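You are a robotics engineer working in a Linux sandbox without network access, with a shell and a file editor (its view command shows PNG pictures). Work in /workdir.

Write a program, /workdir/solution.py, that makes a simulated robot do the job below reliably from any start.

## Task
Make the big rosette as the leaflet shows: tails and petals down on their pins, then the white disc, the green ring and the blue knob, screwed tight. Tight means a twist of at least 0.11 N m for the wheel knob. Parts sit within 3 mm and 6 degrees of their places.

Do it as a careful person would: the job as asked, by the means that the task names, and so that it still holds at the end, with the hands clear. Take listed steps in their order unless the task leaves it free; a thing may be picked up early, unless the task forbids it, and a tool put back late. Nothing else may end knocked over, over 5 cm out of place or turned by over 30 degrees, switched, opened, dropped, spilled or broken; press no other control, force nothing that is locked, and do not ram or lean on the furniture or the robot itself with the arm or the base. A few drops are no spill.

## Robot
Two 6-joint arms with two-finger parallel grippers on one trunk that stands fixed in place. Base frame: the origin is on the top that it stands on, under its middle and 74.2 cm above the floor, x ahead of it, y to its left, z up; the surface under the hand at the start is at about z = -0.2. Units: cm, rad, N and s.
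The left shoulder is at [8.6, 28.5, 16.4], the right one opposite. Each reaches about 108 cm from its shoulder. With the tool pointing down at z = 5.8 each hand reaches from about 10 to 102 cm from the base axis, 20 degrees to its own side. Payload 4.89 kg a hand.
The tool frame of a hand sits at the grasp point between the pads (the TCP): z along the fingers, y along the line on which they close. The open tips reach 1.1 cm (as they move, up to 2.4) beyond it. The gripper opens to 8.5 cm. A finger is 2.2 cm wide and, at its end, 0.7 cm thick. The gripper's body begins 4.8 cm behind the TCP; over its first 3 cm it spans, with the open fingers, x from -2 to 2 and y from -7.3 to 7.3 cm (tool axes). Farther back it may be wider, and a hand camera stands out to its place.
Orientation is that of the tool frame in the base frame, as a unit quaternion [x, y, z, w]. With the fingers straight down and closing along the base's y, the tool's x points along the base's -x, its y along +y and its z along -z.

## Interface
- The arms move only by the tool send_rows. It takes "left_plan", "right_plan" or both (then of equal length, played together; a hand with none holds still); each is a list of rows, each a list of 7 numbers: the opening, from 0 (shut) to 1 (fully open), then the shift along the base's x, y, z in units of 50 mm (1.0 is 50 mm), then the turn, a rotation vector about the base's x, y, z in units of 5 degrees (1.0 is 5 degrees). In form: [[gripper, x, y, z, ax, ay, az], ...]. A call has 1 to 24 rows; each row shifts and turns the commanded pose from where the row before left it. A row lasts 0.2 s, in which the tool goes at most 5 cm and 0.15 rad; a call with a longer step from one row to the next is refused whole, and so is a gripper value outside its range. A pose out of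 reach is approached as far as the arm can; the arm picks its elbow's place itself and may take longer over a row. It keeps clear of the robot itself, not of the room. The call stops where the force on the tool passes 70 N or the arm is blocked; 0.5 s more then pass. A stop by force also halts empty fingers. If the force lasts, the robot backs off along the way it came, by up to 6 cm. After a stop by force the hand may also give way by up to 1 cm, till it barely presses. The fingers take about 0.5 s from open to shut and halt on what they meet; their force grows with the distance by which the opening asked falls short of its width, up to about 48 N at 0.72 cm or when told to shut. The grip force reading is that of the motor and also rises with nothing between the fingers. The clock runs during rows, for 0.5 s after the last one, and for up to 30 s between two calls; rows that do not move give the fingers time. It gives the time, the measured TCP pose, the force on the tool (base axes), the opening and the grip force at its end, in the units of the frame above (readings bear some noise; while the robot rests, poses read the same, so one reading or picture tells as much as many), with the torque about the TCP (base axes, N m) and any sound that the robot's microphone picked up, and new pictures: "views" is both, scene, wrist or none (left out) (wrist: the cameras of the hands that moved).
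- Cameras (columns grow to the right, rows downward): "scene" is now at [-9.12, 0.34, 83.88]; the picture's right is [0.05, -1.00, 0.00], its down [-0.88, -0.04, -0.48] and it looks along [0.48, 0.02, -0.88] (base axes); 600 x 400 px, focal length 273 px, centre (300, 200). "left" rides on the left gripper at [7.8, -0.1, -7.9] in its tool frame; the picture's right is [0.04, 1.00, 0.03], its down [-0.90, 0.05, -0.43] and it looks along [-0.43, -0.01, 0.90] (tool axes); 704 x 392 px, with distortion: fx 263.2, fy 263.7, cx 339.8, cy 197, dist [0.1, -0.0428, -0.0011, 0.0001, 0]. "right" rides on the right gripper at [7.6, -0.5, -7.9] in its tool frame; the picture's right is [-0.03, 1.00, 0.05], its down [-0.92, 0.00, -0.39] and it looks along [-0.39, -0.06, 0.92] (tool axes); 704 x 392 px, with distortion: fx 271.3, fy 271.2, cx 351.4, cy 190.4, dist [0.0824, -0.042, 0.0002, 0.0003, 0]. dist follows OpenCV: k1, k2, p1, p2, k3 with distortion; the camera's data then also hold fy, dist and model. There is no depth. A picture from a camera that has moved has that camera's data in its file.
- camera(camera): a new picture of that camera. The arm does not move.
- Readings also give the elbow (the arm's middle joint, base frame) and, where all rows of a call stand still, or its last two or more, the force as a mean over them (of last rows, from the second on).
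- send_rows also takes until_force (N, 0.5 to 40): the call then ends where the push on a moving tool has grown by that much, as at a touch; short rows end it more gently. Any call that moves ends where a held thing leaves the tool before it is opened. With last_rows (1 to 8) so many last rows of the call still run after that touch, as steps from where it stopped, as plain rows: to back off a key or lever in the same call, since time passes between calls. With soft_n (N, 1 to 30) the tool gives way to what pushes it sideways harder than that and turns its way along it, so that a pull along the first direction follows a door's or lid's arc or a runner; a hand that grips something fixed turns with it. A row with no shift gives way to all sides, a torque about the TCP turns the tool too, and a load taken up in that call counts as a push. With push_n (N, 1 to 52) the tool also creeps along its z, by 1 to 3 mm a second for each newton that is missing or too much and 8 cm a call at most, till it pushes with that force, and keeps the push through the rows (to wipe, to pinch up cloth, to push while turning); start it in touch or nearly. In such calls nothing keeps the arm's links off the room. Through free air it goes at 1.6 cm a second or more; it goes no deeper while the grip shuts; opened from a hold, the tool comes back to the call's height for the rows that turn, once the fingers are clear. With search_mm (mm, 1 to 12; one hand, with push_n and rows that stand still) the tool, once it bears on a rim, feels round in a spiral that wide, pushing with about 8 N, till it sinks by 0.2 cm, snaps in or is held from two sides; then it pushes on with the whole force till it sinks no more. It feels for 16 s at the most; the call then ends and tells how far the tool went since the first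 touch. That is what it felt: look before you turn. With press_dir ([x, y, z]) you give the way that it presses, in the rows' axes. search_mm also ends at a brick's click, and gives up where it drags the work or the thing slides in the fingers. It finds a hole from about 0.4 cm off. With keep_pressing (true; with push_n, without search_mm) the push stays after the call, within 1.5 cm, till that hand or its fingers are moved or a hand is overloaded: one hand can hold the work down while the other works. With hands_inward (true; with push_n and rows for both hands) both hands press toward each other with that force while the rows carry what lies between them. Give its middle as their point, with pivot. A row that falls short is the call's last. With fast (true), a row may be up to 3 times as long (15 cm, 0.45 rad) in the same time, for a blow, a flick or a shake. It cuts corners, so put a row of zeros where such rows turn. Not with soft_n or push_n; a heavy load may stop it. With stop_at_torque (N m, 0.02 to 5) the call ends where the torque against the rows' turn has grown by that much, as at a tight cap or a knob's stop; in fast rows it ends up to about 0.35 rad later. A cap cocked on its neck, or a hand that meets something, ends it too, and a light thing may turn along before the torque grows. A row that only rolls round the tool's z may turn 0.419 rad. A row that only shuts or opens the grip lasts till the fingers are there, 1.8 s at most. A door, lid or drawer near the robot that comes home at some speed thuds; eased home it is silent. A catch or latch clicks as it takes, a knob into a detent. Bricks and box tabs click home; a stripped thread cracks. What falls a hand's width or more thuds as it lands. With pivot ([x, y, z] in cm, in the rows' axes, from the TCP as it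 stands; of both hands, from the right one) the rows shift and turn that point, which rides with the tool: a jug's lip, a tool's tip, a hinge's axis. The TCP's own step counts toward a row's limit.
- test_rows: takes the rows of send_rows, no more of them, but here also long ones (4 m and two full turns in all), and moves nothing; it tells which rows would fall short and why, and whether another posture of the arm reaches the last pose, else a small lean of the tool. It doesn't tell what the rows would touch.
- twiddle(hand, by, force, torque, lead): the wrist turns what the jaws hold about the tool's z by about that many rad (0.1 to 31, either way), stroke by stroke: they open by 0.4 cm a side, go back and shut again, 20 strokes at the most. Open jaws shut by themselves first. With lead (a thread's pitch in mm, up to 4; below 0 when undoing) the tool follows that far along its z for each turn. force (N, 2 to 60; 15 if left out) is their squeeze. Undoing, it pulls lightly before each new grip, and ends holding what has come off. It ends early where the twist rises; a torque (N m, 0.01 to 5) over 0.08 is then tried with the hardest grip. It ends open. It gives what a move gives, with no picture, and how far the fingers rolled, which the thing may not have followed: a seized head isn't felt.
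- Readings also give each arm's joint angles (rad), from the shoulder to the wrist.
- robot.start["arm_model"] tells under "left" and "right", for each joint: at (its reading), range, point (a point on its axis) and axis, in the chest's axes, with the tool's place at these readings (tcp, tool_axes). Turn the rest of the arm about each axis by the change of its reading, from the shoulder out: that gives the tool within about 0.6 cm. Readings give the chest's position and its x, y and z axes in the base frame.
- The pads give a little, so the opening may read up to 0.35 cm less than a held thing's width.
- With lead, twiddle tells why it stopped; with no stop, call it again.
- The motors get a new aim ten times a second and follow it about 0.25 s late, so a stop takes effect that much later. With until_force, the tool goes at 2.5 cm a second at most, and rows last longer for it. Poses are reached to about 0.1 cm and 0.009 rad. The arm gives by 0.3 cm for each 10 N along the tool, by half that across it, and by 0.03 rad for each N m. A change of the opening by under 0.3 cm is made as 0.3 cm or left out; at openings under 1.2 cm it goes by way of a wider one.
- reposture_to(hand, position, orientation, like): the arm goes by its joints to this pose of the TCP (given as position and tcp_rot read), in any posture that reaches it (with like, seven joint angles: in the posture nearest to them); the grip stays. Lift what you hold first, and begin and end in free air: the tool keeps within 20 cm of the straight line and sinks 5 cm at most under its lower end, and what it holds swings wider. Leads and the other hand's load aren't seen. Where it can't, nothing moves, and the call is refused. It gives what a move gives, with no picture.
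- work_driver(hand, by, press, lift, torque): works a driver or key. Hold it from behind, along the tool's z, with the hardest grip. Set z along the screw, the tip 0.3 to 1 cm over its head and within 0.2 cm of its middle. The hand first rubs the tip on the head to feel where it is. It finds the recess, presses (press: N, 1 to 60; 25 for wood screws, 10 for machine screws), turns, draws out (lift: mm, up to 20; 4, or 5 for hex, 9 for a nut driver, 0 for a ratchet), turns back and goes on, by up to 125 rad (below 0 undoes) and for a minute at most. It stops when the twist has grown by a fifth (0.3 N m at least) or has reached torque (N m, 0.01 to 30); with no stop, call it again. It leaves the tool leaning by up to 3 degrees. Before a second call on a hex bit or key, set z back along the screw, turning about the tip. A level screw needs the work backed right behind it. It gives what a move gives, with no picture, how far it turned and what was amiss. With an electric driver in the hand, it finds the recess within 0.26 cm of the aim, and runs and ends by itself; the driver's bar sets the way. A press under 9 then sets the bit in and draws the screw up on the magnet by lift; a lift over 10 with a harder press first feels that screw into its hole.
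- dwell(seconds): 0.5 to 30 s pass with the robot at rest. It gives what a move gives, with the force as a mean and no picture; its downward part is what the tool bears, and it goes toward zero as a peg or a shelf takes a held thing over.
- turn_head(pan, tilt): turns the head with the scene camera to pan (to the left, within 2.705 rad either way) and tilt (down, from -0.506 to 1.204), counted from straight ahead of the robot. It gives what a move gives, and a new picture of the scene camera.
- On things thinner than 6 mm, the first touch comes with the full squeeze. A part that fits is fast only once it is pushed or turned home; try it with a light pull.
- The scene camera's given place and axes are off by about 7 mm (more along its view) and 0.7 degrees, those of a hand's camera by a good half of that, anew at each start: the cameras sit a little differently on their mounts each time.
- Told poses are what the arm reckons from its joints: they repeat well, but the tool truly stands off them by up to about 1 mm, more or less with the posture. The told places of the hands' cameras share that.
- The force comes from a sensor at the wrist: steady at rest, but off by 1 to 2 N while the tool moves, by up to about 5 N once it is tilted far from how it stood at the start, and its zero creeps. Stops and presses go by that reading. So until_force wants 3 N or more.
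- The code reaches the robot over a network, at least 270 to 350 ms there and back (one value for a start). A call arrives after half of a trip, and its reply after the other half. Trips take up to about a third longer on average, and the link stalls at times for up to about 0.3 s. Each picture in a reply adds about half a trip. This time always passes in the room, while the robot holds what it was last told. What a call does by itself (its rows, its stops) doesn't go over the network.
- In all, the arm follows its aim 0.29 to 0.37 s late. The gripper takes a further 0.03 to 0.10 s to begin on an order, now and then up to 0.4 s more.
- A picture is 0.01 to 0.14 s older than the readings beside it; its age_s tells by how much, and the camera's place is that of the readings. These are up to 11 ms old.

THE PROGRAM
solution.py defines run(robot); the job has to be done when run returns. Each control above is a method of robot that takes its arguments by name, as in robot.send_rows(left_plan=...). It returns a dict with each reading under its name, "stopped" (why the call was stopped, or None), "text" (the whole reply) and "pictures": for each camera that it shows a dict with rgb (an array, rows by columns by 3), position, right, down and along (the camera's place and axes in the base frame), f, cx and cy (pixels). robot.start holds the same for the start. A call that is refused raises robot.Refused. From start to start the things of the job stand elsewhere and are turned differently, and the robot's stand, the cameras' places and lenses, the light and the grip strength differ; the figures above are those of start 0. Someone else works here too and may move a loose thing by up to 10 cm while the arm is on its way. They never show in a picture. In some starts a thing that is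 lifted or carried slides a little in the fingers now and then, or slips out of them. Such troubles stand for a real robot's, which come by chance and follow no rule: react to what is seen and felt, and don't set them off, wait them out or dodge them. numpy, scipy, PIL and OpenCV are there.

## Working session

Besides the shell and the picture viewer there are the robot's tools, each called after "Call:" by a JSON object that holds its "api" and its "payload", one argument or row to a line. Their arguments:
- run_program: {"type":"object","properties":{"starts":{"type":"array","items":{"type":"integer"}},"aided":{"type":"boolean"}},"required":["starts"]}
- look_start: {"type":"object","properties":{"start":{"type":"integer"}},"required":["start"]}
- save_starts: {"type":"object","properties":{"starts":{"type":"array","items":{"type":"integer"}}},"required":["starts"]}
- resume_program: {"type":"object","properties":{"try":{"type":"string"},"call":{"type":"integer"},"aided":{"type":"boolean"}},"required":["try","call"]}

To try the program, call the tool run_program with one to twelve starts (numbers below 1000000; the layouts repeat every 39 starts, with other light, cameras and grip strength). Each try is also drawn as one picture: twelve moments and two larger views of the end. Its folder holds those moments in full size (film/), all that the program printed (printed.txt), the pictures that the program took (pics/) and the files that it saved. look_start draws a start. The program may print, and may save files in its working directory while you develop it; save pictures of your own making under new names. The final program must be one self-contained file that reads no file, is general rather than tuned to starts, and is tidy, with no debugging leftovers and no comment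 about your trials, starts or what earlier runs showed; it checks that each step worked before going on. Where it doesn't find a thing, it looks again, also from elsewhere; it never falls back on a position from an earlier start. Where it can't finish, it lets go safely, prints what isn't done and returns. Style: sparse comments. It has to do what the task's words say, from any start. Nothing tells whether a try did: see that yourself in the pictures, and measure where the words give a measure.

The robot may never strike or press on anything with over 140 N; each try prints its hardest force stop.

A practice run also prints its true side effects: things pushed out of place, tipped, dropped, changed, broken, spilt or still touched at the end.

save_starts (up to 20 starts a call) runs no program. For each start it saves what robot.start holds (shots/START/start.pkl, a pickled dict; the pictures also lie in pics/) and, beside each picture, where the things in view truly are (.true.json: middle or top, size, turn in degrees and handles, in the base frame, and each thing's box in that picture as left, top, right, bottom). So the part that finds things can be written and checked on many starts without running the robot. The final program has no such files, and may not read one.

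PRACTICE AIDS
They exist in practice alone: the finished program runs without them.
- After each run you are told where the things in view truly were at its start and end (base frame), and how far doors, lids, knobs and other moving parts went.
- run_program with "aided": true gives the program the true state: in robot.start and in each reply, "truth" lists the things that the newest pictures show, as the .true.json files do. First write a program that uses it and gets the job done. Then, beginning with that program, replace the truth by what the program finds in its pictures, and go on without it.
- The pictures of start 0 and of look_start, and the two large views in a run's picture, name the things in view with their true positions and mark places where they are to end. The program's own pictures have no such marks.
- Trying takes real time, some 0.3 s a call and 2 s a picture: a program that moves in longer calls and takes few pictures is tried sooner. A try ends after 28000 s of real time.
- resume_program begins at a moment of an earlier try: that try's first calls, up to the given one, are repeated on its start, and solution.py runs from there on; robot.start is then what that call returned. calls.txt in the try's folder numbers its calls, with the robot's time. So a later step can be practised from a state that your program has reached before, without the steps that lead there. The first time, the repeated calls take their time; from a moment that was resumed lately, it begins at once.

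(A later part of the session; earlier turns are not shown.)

Call:
{"api": "run_program", "payload": {
  "starts": [29,30,31,32,33,34,35,36,37,38]
}}

```text
start 29: the program ran to its end; ended at 1175 s after 471 calls; force stops 0; side effects: none; picture: runs/043_start29/film.png
truly, at the start (base frame, cm): rosette backing middle [32.9, 10.7, 1.8], turned -161.0 degrees; rosette petal middle [31.8, -10.8, 1.0], turned -87.0 degrees; rosette petal middle [32.4, -21.0, 1.0], turned -87.0 degrees; rosette petal middle [40.2, -10.3, 1.0], turned -87.0 degrees; rosette petal middle [40.8, -20.5, 1.0], turned -87.0 degrees; rosette petal middle [48.6, -9.9, 1.0], turned -87.0 degrees; rosette petal middle [49.2, -20.1, 1.0], turned -87.0 degrees; rosette tail middle [25.8, 49.6, 1.0], turned -151.0 degrees; rosette tail middle [28.8, 44.4, 1.0], turned -151.0 degrees; rosette tail middle [31.8, 39.1, 1.0], turned -151.0 degrees; rosette disc middle [40.8, 52.2, 0.7], turned -144.0 degrees; rosette ring middle [45.1, 39.0, 0.4], turned 140.0 degrees; wheel knob middle [16.9, 30.2, 0.1], turned 178.0 degrees; petal tray middle [40.5, -15.4, 0.2], turned -87.0 degrees; big rosette leaflet middle [64.6, 15.6, 12.7], turned -88.0 degrees; white t-shirt middle [44.2, -41.2, 2.6], its own corners (two of the hem, then the upper outer ends) [[36.3, -42.0, -0.4], [43.5, -40.9, -0.4], [49.5, -50.9, -0.5], [38.5, -33.7, -0.5]], the middle of its top edge [52.7, -43.2, -0.1], 20% lying open
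truly, at the end (base frame, cm): rosette backing middle [34.0, 9.2, 1.8], turned -165.0 degrees; rosette petal middle [30.0, 7.2, 1.4], turned 164.0 degrees; rosette petal middle [31.3, 2.3, 1.4], turned -136.0 degrees; rosette petal middle [36.3, 1.0, 1.4], turned -71.0 degrees; rosette petal middle [39.8, 4.5, 1.4], turned -16.0 degrees; rosette petal middle [33.7, 10.8, 1.4], turned 104.0 degrees; rosette petal middle [38.5, 9.4, 1.4], turned 45.0 degrees; rosette tail middle [35.8, 17.6, 0.6], turned 90.0 degrees; rosette tail middle [31.9, 17.1, 0.6], turned 104.0 degrees; rosette tail middle [28.4, 15.7, 0.6], turned 119.0 degrees; rosette disc middle [34.9, 5.8, 2.5], turned 78.0 degrees; rosette ring middle [35.0, 5.8, 2.8], turned 71.0 degrees; wheel knob middle [34.9, 5.8, 4.0], turned 131.0 degrees; petal tray middle [40.5, -15.4, 0.2], turned -87.0 degrees; big rosette leaflet middle [64.6, 15.6, 12.7], turned -88.0 degrees; white t-shirt middle [44.2, -41.2, 2.6], its own corners (two of the hem, then the upper outer ends) [[36.3, -42.0, -0.4], [43.5, -40.9, -0.4], [49.5, -50.9, -0.5], [38.5, -33.7, -0.5]], the middle of its top edge [52.7, -43.2, -0.1], 20% lying open

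start 30: the program ran to its end; ended at 1164 s after 470 calls; force stops 0; side effects: none; picture: runs/043_start30/film.png
truly, at the start (base frame, cm): rosette backing middle [30.9, 11.7, 2.0], turned 48.0 degrees; rosette petal middle [29.2, -13.6, 1.3], turned -89.0 degrees; rosette petal middle [30.2, -23.2, 1.3], turned 94.0 degrees; rosette petal middle [37.9, -13.5, 1.3], turned -89.0 degrees; rosette petal middle [38.3, -23.6, 1.3], turned -7.0 degrees; rosette petal middle [46.6, -13.4, 1.3], turned -89.0 degrees; rosette petal middle [46.5, -24.0, 1.3], turned 158.0 degrees; rosette tail middle [29.0, 43.6, 1.2], turned 13.0 degrees; rosette tail middle [27.4, 48.5, 1.2], turned 21.0 degrees; rosette tail middle [28.8, 37.6, 1.2], turned -1.0 degrees; rosette disc middle [41.3, 46.4, 0.9], turned 19.0 degrees; rosette ring middle [38.6, 31.0, 0.6], turned -160.0 degrees; wheel knob middle [26.7, 33.0, 0.8], turned 112.0 degrees; big rosette leaflet middle [61.6, 21.4, 12.9], turned -90.0 degrees; petal tray middle [38.0, -19.2, 0.4], turned -89.0 degrees; rosette parts tray middle [33.8, 39.3, 0.4], turned -89.0 degrees
truly, at the end (base frame, cm): rosette backing middle [30.9, 11.5, 2.0], turned 43.0 degrees; rosette petal middle [23.5, 13.0, 1.6], turned -169.0 degrees; rosette petal middle [32.0, 10.3, 1.6], turned -47.0 degrees; rosette petal middle [30.1, 18.9, 1.6], turned 71.0 degrees; rosette petal middle [27.1, 9.2, 1.6], turned -104.0 degrees; rosette petal middle [25.1, 17.9, 1.6], turned 131.0 degrees; rosette petal middle [33.5, 15.2, 1.6], turned 12.0 degrees; rosette tail middle [33.3, 3.2, 0.8], turned -62.0 degrees; rosette tail middle [36.5, 5.5, 0.8], turned -48.0 degrees; rosette tail middle [38.9, 8.4, 0.8],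 turned -35.0 degrees; rosette disc middle [28.5, 14.1, 2.7], turned -109.0 degrees; rosette ring middle [28.5, 14.2, 3.0], turned 23.0 degrees; wheel knob middle [28.6, 14.1, 4.2], turned 74.0 degrees; petal tray middle [38.0, -19.1, 0.4], turned -89.0 degrees; rosette parts tray middle [33.8, 39.3, 0.4], turned -89.0 degrees; big rosette leaflet middle [61.6, 21.4, 12.9], turned -90.0 degrees

start 31: the program ran to its end; ended at 1403 s after 518 calls; force stops 0; side effects: none; picture: runs/043_start31/film.png
truly, at the start (base frame, cm): rosette backing middle [29.5, 3.5, 1.8], turned -43.0 degrees; rosette petal middle [30.3, -16.5, 0.9], turned -82.0 degrees; rosette petal middle [31.9, -27.7, 0.9], turned -82.0 degrees; rosette petal middle [38.4, -15.4, 0.9], turned -82.0 degrees; rosette petal middle [39.9, -26.6, 0.9], turned -82.0 degrees; rosette petal middle [46.7, -16.7, 0.9], turned -70.0 degrees; rosette petal middle [47.2, -25.5, 0.9], turned 149.0 degrees; rosette tail middle [25.8, 40.2, 1.0], turned 169.0 degrees; rosette tail middle [23.8, 45.2, 1.0], turned 6.0 degrees; rosette tail middle [27.3, 34.3, 1.0], turned -7.0 degrees; rosette disc middle [38.5, 42.8, 0.7], turned 95.0 degrees; rosette ring middle [41.7, 30.8, 0.4], turned -90.0 degrees; wheel knob middle [16.6, 30.7, 0.1], turned 75.0 degrees; big rosette leaflet middle [59.8, 15.0, 12.7], turned -83.0 degrees; rosette parts tray middle [32.4, 37.1, 0.1], turned -84.0 degrees; petal tray middle [39.1, -21.0, 0.1], turned -82.0 degrees
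truly, at the end (base frame, cm): rosette backing middle [29.5, 5.5, 1.8], turned -48.0 degrees; rosette petal middle [35.7, 11.1, 1.3], turned 42.0 degrees; rosette petal middle [33.2, 3.0, 1.3], turned -74.0 degrees; rosette petal middle [31.0, 12.6, 1.3], turned 102.0 degrees; rosette petal middle [27.3, 9.4, 1.3], turned 162.0 degrees; rosette petal middle [28.4, 4.5, 1.3], turned -138.0 degrees; rosette petal middle [36.8, 6.3, 1.3], turned -18.0 degrees; rosette tail middle [21.4, 3.2, 0.5], turned -152.0 degrees; rosette tail middle [23.6, 0.1, 0.5], turned -137.0 degrees; rosette tail middle [26.5, -2.3, 0.5], turned -124.0 degrees; rosette disc middle [32.0, 7.8, 2.4], turned -31.0 degrees; rosette ring middle [32.0, 7.8, 2.7], turned 132.0 degrees; wheel knob middle [32.0, 7.8, 3.9], turned -18.0 degrees; petal tray middle [39.1, -21.0, 0.1], turned -82.0 degrees; big rosette leaflet middle [59.8, 15.0, 12.7], turned -83.0 degrees; rosette parts tray middle [32.4, 37.1, 0.1], turned -84.0 degrees

start 32: the program ran to its end; ended at 1169 s after 469 calls; force stops 0; side effects: none; picture: runs/043_start32/film.png
truly, at the start (base frame, cm): rosette backing middle [28.7, 3.4, 2.4], turned 25.0 degrees; rosette petal middle [32.2, -20.1, 1.6], turned 49.0 degrees; rosette petal middle [33.3, -30.4, 1.6], turned -128.0 degrees; rosette petal middle [40.5, -18.5, 1.6], turned -87.0 degrees; rosette petal middle [41.1, -28.2, 1.6], turned 121.0 degrees; rosette petal middle [49.4, -19.1, 1.6], turned 88.0 degrees; rosette petal middle [50.0, -29.3, 1.6], turned -87.0 degrees; rosette tail middle [32.2, 32.7, 1.6], turned 169.0 degrees; rosette tail middle [31.4, 39.0, 1.6], turned 176.0 degrees; rosette tail middle [32.7, 44.2, 1.6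], turned -17.0 degrees; rosette disc middle [44.3, 42.0, 1.3], turned 109.0 degrees; rosette ring middle [44.6, 28.1, 0.9], turned -107.0 degrees; wheel knob middle [19.1, 28.2, 0.7], turned 137.0 degrees; big rosette leaflet middle [64.4, 10.6, 13.2], turned -85.0 degrees; petal tray middle [40.8, -24.1, 0.7], turned -87.0 degrees; rosette parts tray middle [37.7, 34.5, 0.7], turned -94.0 degrees
truly, at the end (base frame, cm): rosette backing middle [28.6, 4.5, 2.4], turned 22.0 degrees; rosette petal middle [22.0, 8.7, 2.0], turned 171.0 degrees; rosette petal middle [25.3, 12.8, 2.0], turned 111.0 degrees; rosette petal middle [30.6, 12.0, 2.0], turned 52.0 degrees; rosette petal middle [32.5, 7.1, 2.0], turned -9.0 degrees; rosette petal middle [29.2, 3.0, 2.0], turned -68.0 degrees; rosette petal middle [24.1, 3.7, 2.0], turned -124.0 degrees; rosette tail middle [27.9, -4.5, 1.2], turned -82.0 degrees; rosette tail middle [31.9, -3.4, 1.2], turned -67.0 degrees; rosette tail middle [35.3, -1.5, 1.2], turned -54.0 degrees; rosette disc middle [27.2, 7.9, 3.2], turned -6.0 degrees; rosette ring middle [27.2, 7.8, 3.5], turned 162.0 degrees; wheel knob middle [27.3, 7.9, 4.7], turned -139.0 degrees; rosette parts tray middle [37.8, 34.5, 0.7], turned -93.0 degrees; petal tray middle [40.8, -24.1, 0.7], turned -87.0 degrees; big rosette leaflet middle [64.4, 10.6, 13.2], turned -85.0 degrees

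start 33: the program ran to its end; ended at 1140 s after 445 calls; force stops 0; side effects: none; picture: runs/043_start33/film.png
truly, at the start (base frame, cm): rosette backing middle [39.7, 12.3, 2.4], turned -147.0 degrees; rosette petal middle [29.8, -9.0, 1.4], turned 46.0 degrees; rosette petal middle [28.5, -21.0, 1.4], turned -97.0 degrees; rosette petal middle [38.0, -13.1, 1.4], turned -99.0 degrees; rosette petal middle [35.9, -23.4, 1.4], turned 74.0 degrees; rosette petal middle [47.0, -11.6, 1.4], turned 107.0 degrees; rosette petal middle [44.7, -22.0, 1.4], turned 74.0 degrees; rosette tail middle [36.5, 40.0, 1.5], turned -37.0 degrees; rosette tail middle [37.9, 45.1, 1.5], turned -20.0 degrees; rosette tail middle [38.1, 52.1, 1.5], turned -9.0 degrees; rosette disc middle [50.5, 44.0, 1.2], turned 146.0 degrees; rosette ring middle [45.4, 28.1, 0.9], turned -131.0 degrees; wheel knob middle [27.2, 34.2, 1.1], turned -9.0 degrees; big rosette leaflet middle [65.5, 11.0, 13.2], turned -95.0 degrees; rosette parts tray middle [41.6, 39.7, 0.6], turned -110.0 degrees; petal tray middle [37.3, -16.5, 0.6], turned -97.0 degrees
truly, at the end (base frame, cm): rosette backing middle [38.6, 9.9, 2.4], turned -150.0 degrees; rosette petal middle [37.9, 2.1, 2.0], turned -117.0 degrees; rosette petal middle [43.2, 11.3, 2.0], turned 59.0 degrees; rosette petal middle [37.8, 11.4, 2.0], turned 120.0 degrees; rosette petal middle [43.1, 2.1, 2.0], turned -60.0 degrees; rosette petal middle [35.2, 6.7, 2.0], turned 180.0 degrees; rosette petal middle [45.7, 6.7, 2.0], turned -1.0 degrees; rosette tail middle [38.0, 18.8, 1.1], turned 106.0 degrees; rosette tail middle [34.2, 17.3, 1.1], turned 121.0 degrees; rosette tail middle [31.1, 14.8, 1.1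], turned 134.0 degrees; rosette disc middle [40.4, 6.8, 3.1], turned 28.0 degrees; rosette ring middle [40.4, 6.8, 3.4], turned 62.0 degrees; wheel knob middle [40.4, 6.7, 4.6], turned -167.0 degrees; petal tray middle [37.3, -16.5, 0.6], turned -97.0 degrees; big rosette leaflet middle [65.5, 11.0, 13.2], turned -95.0 degrees; rosette parts tray middle [41.6, 39.7, 0.6], turned -110.0 degrees

start 34: the program ran to its end; ended at 1265 s after 491 calls; force stops 0; side effects: none; picture: runs/043_start34/film.png
truly, at the start (base frame, cm): rosette backing middle [32.1, 8.4, 2.5], turned 120.0 degrees; rosette petal middle [31.0, -21.3, 1.6], turned -86.0 degrees; rosette petal middle [32.0, -33.1, 1.6], turned 105.0 degrees; rosette petal middle [39.3, -19.6, 1.6], turned -74.0 degrees; rosette petal middle [39.6, -31.3, 1.6], turned -86.0 degrees; rosette petal middle [46.8, -18.5, 1.6], turned 126.0 degrees; rosette petal middle [47.5, -30.8, 1.6], turned -86.0 degrees; rosette tail middle [23.8, 44.7, 1.7], turned -174.0 degrees; rosette tail middle [24.4, 38.5, 1.7], turned -174.0 degrees; rosette tail middle [26.9, 32.8, 1.7], turned -146.0 degrees; rosette disc middle [36.9, 40.7, 1.3], turned -41.0 degrees; rosette ring middle [41.3, 25.9, 1.0], turned -122.0 degrees; wheel knob middle [20.6, 24.1, 1.2], turned -12.0 degrees; big rosette leaflet middle [62.5, 9.1, 13.3], turned -85.0 degrees; petal tray middle [39.3, -26.0, 0.8], turned -86.0 degrees; rosette parts tray middle [31.7, 34.9, 0.8], turned -84.0 degrees
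truly, at the end (base frame, cm): rosette backing middle [32.4, 6.3, 2.5], turned 117.0 degrees; rosette petal middle [24.8, 7.5, 2.0], turned 146.0 degrees; rosette petal middle [29.5, 9.8, 2.0], turned 86.0 degrees; rosette petal middle [29.0, -0.6, 2.0], turned -91.0 degrees; rosette petal middle [24.4, 2.3, 2.0], turned -156.0 degrees; rosette petal middle [33.9, 7.0, 2.0], turned 27.0 degrees; rosette petal middle [33.5, 1.8, 2.0], turned -33.0 degrees; rosette tail middle [41.2, 6.4, 1.2], turned 14.0 degrees; rosette tail middle [39.9, 10.2, 1.2], turned 28.0 degrees; rosette tail middle [37.6, 13.4, 1.2], turned 41.0 degrees; rosette disc middle [29.1, 4.7, 3.2], turned -163.0 degrees; rosette ring middle [29.1, 4.8, 3.5], turned -151.0 degrees; wheel knob middle [29.2, 4.6, 4.7], turned 168.0 degrees; petal tray middle [39.3, -26.0, 0.8], turned -86.0 degrees; big rosette leaflet middle [62.5, 9.1, 13.3], turned -85.0 degrees; rosette parts tray middle [31.7, 34.9, 0.8], turned -84.0 degrees

start 35: the program ran to its end; ended at 1184 s after 485 calls; force stops 0; side effects: none; picture: runs/043_start35/film.png
truly, at the start (base frame, cm): rosette backing middle [42.6, 12.5, 1.5], turned -172.0 degrees; rosette petal middle [28.3, -12.4, 0.6], turned -84.0 degrees; rosette petal middle [26.7, -23.0, 0.6], turned 57.0 degrees; rosette petal middle [36.9, -13.3, 0.6], turned -126.0 degrees; rosette petal middle [35.5, -23.9, 0.6], turned 113.0 degrees; rosette petal middle [45.4, -12.4, 0.6], turned -98.0 degrees; rosette petal middle [44.8, -22.4, 0.6], turned 60.0 degrees; rosette tail middle [32.9, 53.6, 0.6], turned 177.0 degrees; rosette tail middle [32.6, 47.7, 0.6], turned 177.0 degrees; rosette tail middle [32.3, 41.7, 0.6],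 turned 177.0 degrees; rosette disc middle [46.5, 47.5, 0.3], turned 176.0 degrees; rosette ring middle [47.0, 34.6, 0.0], turned -2.0 degrees; wheel knob middle [29.5, 35.2, 0.2], turned -130.0 degrees; rosette parts tray middle [39.1, 43.2, -0.2], turned -93.0 degrees; big rosette leaflet middle [63.9, 14.2, 12.3], turned -93.0 degrees; petal tray middle [36.2, -16.7, -0.2], turned -98.0 degrees
truly, at the end (base frame, cm): rosette backing middle [43.3, 12.5, 1.5], turned -176.0 degrees; rosette petal middle [48.4, 6.5, 1.1], turned -27.0 degrees; rosette petal middle [43.3, 14.2, 1.1], turned 94.0 degrees; rosette petal middle [44.0, 3.7, 1.1], turned -84.0 degrees; rosette petal middle [38.8, 11.3, 1.1], turned 152.0 degrees; rosette petal middle [48.0, 11.8, 1.1], turned 33.0 degrees; rosette petal middle [39.2, 6.0, 1.1], turned -148.0 degrees; rosette tail middle [46.7, 20.8, 0.3], turned 80.0 degrees; rosette tail middle [42.7, 21.0, 0.3], turned 95.0 degrees; rosette tail middle [38.7, 20.2, 0.3], turned 108.0 degrees; rosette disc middle [43.5, 8.9, 2.3], turned 47.0 degrees; rosette ring middle [43.4, 8.9, 2.6], turned -153.0 degrees; wheel knob middle [43.6, 8.9, 3.8], turned 63.0 degrees; petal tray middle [36.2, -16.7, -0.2], turned -98.0 degrees; big rosette leaflet middle [63.9, 14.2, 12.3], turned -93.0 degrees; white t-shirt middle [38.8, -40.6, 2.2], its own corners (two of the hem, then the upper outer ends) [[30.9, -40.7, -0.8], [38.1, -40.2, -0.8], [43.2, -50.7, -0.8], [33.7, -32.7, -0.8]], the middle of its top edge [47.1, -43.4, -0.5], 20% lying open

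start 36: the program ran to its end; ended at 1200 s after 456 calls; force stops 0; side effects: none; picture: runs/043_start36/film.png
truly, at the start (base frame, cm): rosette backing middle [38.0, 12.1, 1.6], turned 166.0 degrees; rosette petal middle [26.4, -12.7, 0.7], turned 95.0 degrees; rosette petal middle [26.6, -22.0, 0.7], turned -89.0 degrees; rosette petal middle [34.3, -10.7, 0.7], turned 91.0 degrees; rosette petal middle [34.5, -21.9, 0.7], turned -89.0 degrees; rosette petal middle [42.8, -11.3, 0.7], turned -90.0 degrees; rosette petal middle [42.3, -21.8, 0.7], turned -89.0 degrees; rosette tail middle [27.5, 52.7, 0.8], turned -179.0 degrees; rosette tail middle [27.6, 46.8, 0.8], turned -179.0 degrees; rosette tail middle [27.7, 40.9, 0.8], turned -179.0 degrees; rosette disc middle [40.4, 50.6, 0.5], turned -87.0 degrees; rosette ring middle [41.6, 33.7, 0.2], turned 25.0 degrees; wheel knob middle [18.3, 35.9, -0.2], turned -98.0 degrees; big rosette leaflet middle [60.3, 16.8, 12.4], turned -89.0 degrees; petal tray middle [34.4, -16.3, -0.1], turned -89.0 degrees; white t-shirt middle [39.2, -39.6, 2.3], its own corners (two of the hem, then the upper outer ends) [[31.3, -40.3, -0.7], [38.5, -39.3, -0.7], [44.3, -49.4, -0.7], [33.6, -32.1, -0.7]], the middle of its top edge [47.6, -41.8, -0.4], 20% lying open
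truly, at the end (base frame, cm): rosette backing middle [38.6, 11.9, 1.6], turned 161.0 degrees; rosette petal middle [40.8, 4.6, 1.1], turned -49.0 degrees; rosette petal middle [32.3, 7.6, 1.1], turned -169.0 degrees; rosette petal middle [39.1, 13.4, 1.1], turned 71.0 degrees; rosette petal middle [34.1, 12.5, 1.1], turned 131.0 degrees; rosette petal middle [42.5, 9.5, 1.1], turned 11.0 degrees; rosette petal middle [35.9, 3.6, 1.1], turned -105.0 degrees; rosette tail middle [44.8, 18.0, 0.3], turned 57.0 degrees; rosette tail middle [41.2, 19.8, 0.3], turned 71.0 degrees; rosette tail middle [37.4, 20.6, 0.3], turned 85.0 degrees; rosette disc middle [37.4, 8.5, 2.3], turned 138.0 degrees; rosette ring middle [37.5, 8.5, 2.6], turned -151.0 degrees; wheel knob middle [37.4, 8.5, 3.8], turned -5.0 degrees; petal tray middle [34.4, -16.3, -0.1], turned -89.0 degrees; big rosette leaflet middle [60.3, 16.8, 12.4], turned -89.0 degrees; white t-shirt middle [39.2, -39.6, 2.3], its own corners (two of the hem, then the upper outer ends) [[31.3, -40.3, -0.7], [38.5, -39.3, -0.7], [44.3, -49.4, -0.7], [33.6, -32.1, -0.7]], the middle of its top edge [47.6, -41.8, -0.4], 20% lying open

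start 37: the program ran to its end; ended at 1155 s after 465 calls; force stops 0; side effects: none; picture: runs/043_start37/film.png
truly, at the start (base frame, cm): rosette backing middle [39.4, 9.0, 1.8], turned -131.0 degrees; rosette petal middle [31.9, -14.2, 1.0], turned -98.0 degrees; rosette petal middle [31.1, -23.4, 1.0], turned -116.0 degrees; rosette petal middle [40.3, -16.1, 1.0], turned -91.0 degrees; rosette petal middle [38.0, -26.1, 1.0], turned -98.0 degrees; rosette petal middle [47.7, -17.6, 1.0], turned -109.0 degrees; rosette petal middle [45.6, -27.2, 1.0], turned -98.0 degrees; rosette tail middle [38.7, 47.7, 1.0], turned 166.0 degrees; rosette tail middle [37.2, 41.9, 1.0], turned 166.0 degrees; rosette tail middle [37.7, 35.0, 1.0], turned 177.0 degrees; rosette disc middle [50.1, 41.0, 0.7], turned 156.0 degrees; rosette ring middle [46.6, 27.3, 0.4], turned 103.0 degrees; wheel knob middle [32.4, 26.9, 0.6], turned 52.0 degrees; big rosette leaflet middle [66.3, 7.4, 12.7], turned -96.0 degrees; petal tray middle [38.8, -20.7, 0.2], turned -98.0 degrees; rosette parts tray middle [42.7, 36.3, 0.2], turned -104.0 degrees
truly, at the end (base frame, cm): rosette backing middle [39.9, 9.1, 1.8], turned -135.0 degrees; rosette petal middle [47.1, 7.9, 1.4], turned 14.0 degrees; rosette petal middle [37.5, 5.4, 1.4], turned -165.0 degrees; rosette petal middle [41.1, 1.9, 1.4], turned -102.0 degrees; rosette petal middle [38.8, 10.3, 1.4], turned 135.0 degrees; rosette petal middle [43.7, 11.4, 1.4], turned 73.0 degrees; rosette petal middle [45.8, 3.1, 1.4], turned -45.0 degrees; rosette tail middle [37.2, 17.1, 0.6], turned 121.0 degrees; rosette tail middle [34.3, 14.7, 0.6], turned 135.0 degrees; rosette tail middle [32.0, 11.8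, 0.6], turned 148.0 degrees; rosette disc middle [42.3, 6.7, 2.5], turned 43.0 degrees; rosette ring middle [42.3, 6.7, 2.7], turned -13.0 degrees; wheel knob middle [42.3, 6.7, 3.9], turned -124.0 degrees; petal tray middle [38.8, -20.7, 0.2], turned -98.0 degrees; big rosette leaflet middle [66.3, 7.4, 12.7], turned -96.0 degrees; rosette parts tray middle [42.8, 36.2, 0.2], turned -104.0 degrees

start 38: the program ran to its end; ended at 1182 s after 468 calls; force stops 0; side effects: none; picture: runs/043_start38/film.png
truly, at the start (base frame, cm): rosette backing middle [32.1, 6.1, 2.0], turned -37.0 degrees; rosette petal middle [31.3, -20.3, 1.2], turned -92.0 degrees; rosette petal middle [30.9, -30.6, 1.2], turned -92.0 degrees; rosette petal middle [39.7, -20.6, 1.2], turned -92.0 degrees; rosette petal middle [39.3, -30.9, 1.2], turned -92.0 degrees; rosette petal middle [48.7, -22.3, 1.2], turned 178.0 degrees; rosette petal middle [47.7, -31.2, 1.2], turned -92.0 degrees; rosette tail middle [32.8, 43.4, 1.2], turned 174.0 degrees; rosette tail middle [32.2, 37.6, 1.2], turned 174.0 degrees; rosette tail middle [31.7, 31.7, 1.2], turned 174.0 degrees; rosette disc middle [45.1, 39.8, 0.9], turned -51.0 degrees; rosette ring middle [42.0, 24.3, 0.6], turned -37.0 degrees; wheel knob middle [30.7, 27.1, 0.8], turned -170.0 degrees; rosette parts tray middle [38.3, 32.9, 0.4], turned -96.0 degrees; big rosette leaflet middle [65.1, -3.9, 12.9], turned -90.0 degrees; petal tray middle [39.5, -25.7, 0.4], turned -92.0 degrees
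truly, at the end (base frame, cm): rosette backing middle [32.3, 6.5, 2.0], turned -41.0 degrees; rosette petal middle [39.6, 8.1, 1.6], turned -11.0 degrees; rosette petal middle [36.3, 4.4, 1.6], turned -68.0 degrees; rosette petal middle [38.0, 12.9, 1.6], turned 47.0 degrees; rosette petal middle [33.1, 14.0, 1.6], turned 106.0 degrees; rosette petal middle [31.2, 5.3, 1.6], turned -131.0 degrees; rosette petal middle [29.6, 10.2, 1.6], turned 168.0 degrees; rosette tail middle [24.3, 3.2, 0.8], turned -145.0 degrees; rosette tail middle [26.8, 0.3, 0.8], turned -132.0 degrees; rosette tail middle [30.0, -1.8, 0.8], turned -118.0 degrees; rosette disc middle [34.5, 9.1, 2.7], turned -177.0 degrees; rosette ring middle [34.6, 9.1, 3.0], turned -81.0 degrees; wheel knob middle [34.6, 9.1, 4.2], turned -1.0 degrees; big rosette leaflet middle [65.1, -3.9, 12.9], turned -90.0 degrees; petal tray middle [39.5, -25.7, 0.4], turned -92.0 degrees; rosette parts tray middle [38.3, 32.9, 0.4], turned -96.0 degrees
```

```bash
cd /workdir && wc -l solution.py && grep -n -i -E "truth|open\(|imwrite|pickle|trace|debug" solution.py | head; ls -la solution.py; ls -d runs/043* ; ls runs/043_start31; ls runs/043_start31/film; ls runs/043_start31/pics | tail -8; for d in runs/043_start*; do echo $d $(wc -c < $d/printed.txt) $(wc -l < $d/calls.txt); done
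```

```text
1311 solution.py
-rw-r--r-- 1 agent agent 66292 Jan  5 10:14 solution.py
runs/043_start29
runs/043_start30
runs/043_start31
runs/043_start32
runs/043_start33
runs/043_start34
runs/043_start35
runs/043_start36
runs/043_start37
runs/043_start38
calls.txt
film
film.png
pics
printed.txt
solution.py
00_0s.png
01_47s.png
02_97s.png
03_143s.png
04_213s.png
05_337s.png
06_471s.png
07_720s.png
08_855s.png
09_1004s.png
10_1240s.png
11_1403s.png
392_left.json
392_left.png
395_left.json
395_left.png
397_left.json
397_left.png
575_left.json
575_left.png
runs/043_start29 0 471
runs/043_start30 0 470
runs/043_start31 0 518
runs/043_start32 0 469
runs/043_start33 0 445
runs/043_start34 0 491
runs/043_start35 0 485
runs/043_start36 0 456
runs/043_start37 0 465
runs/043_start38 0 468
```

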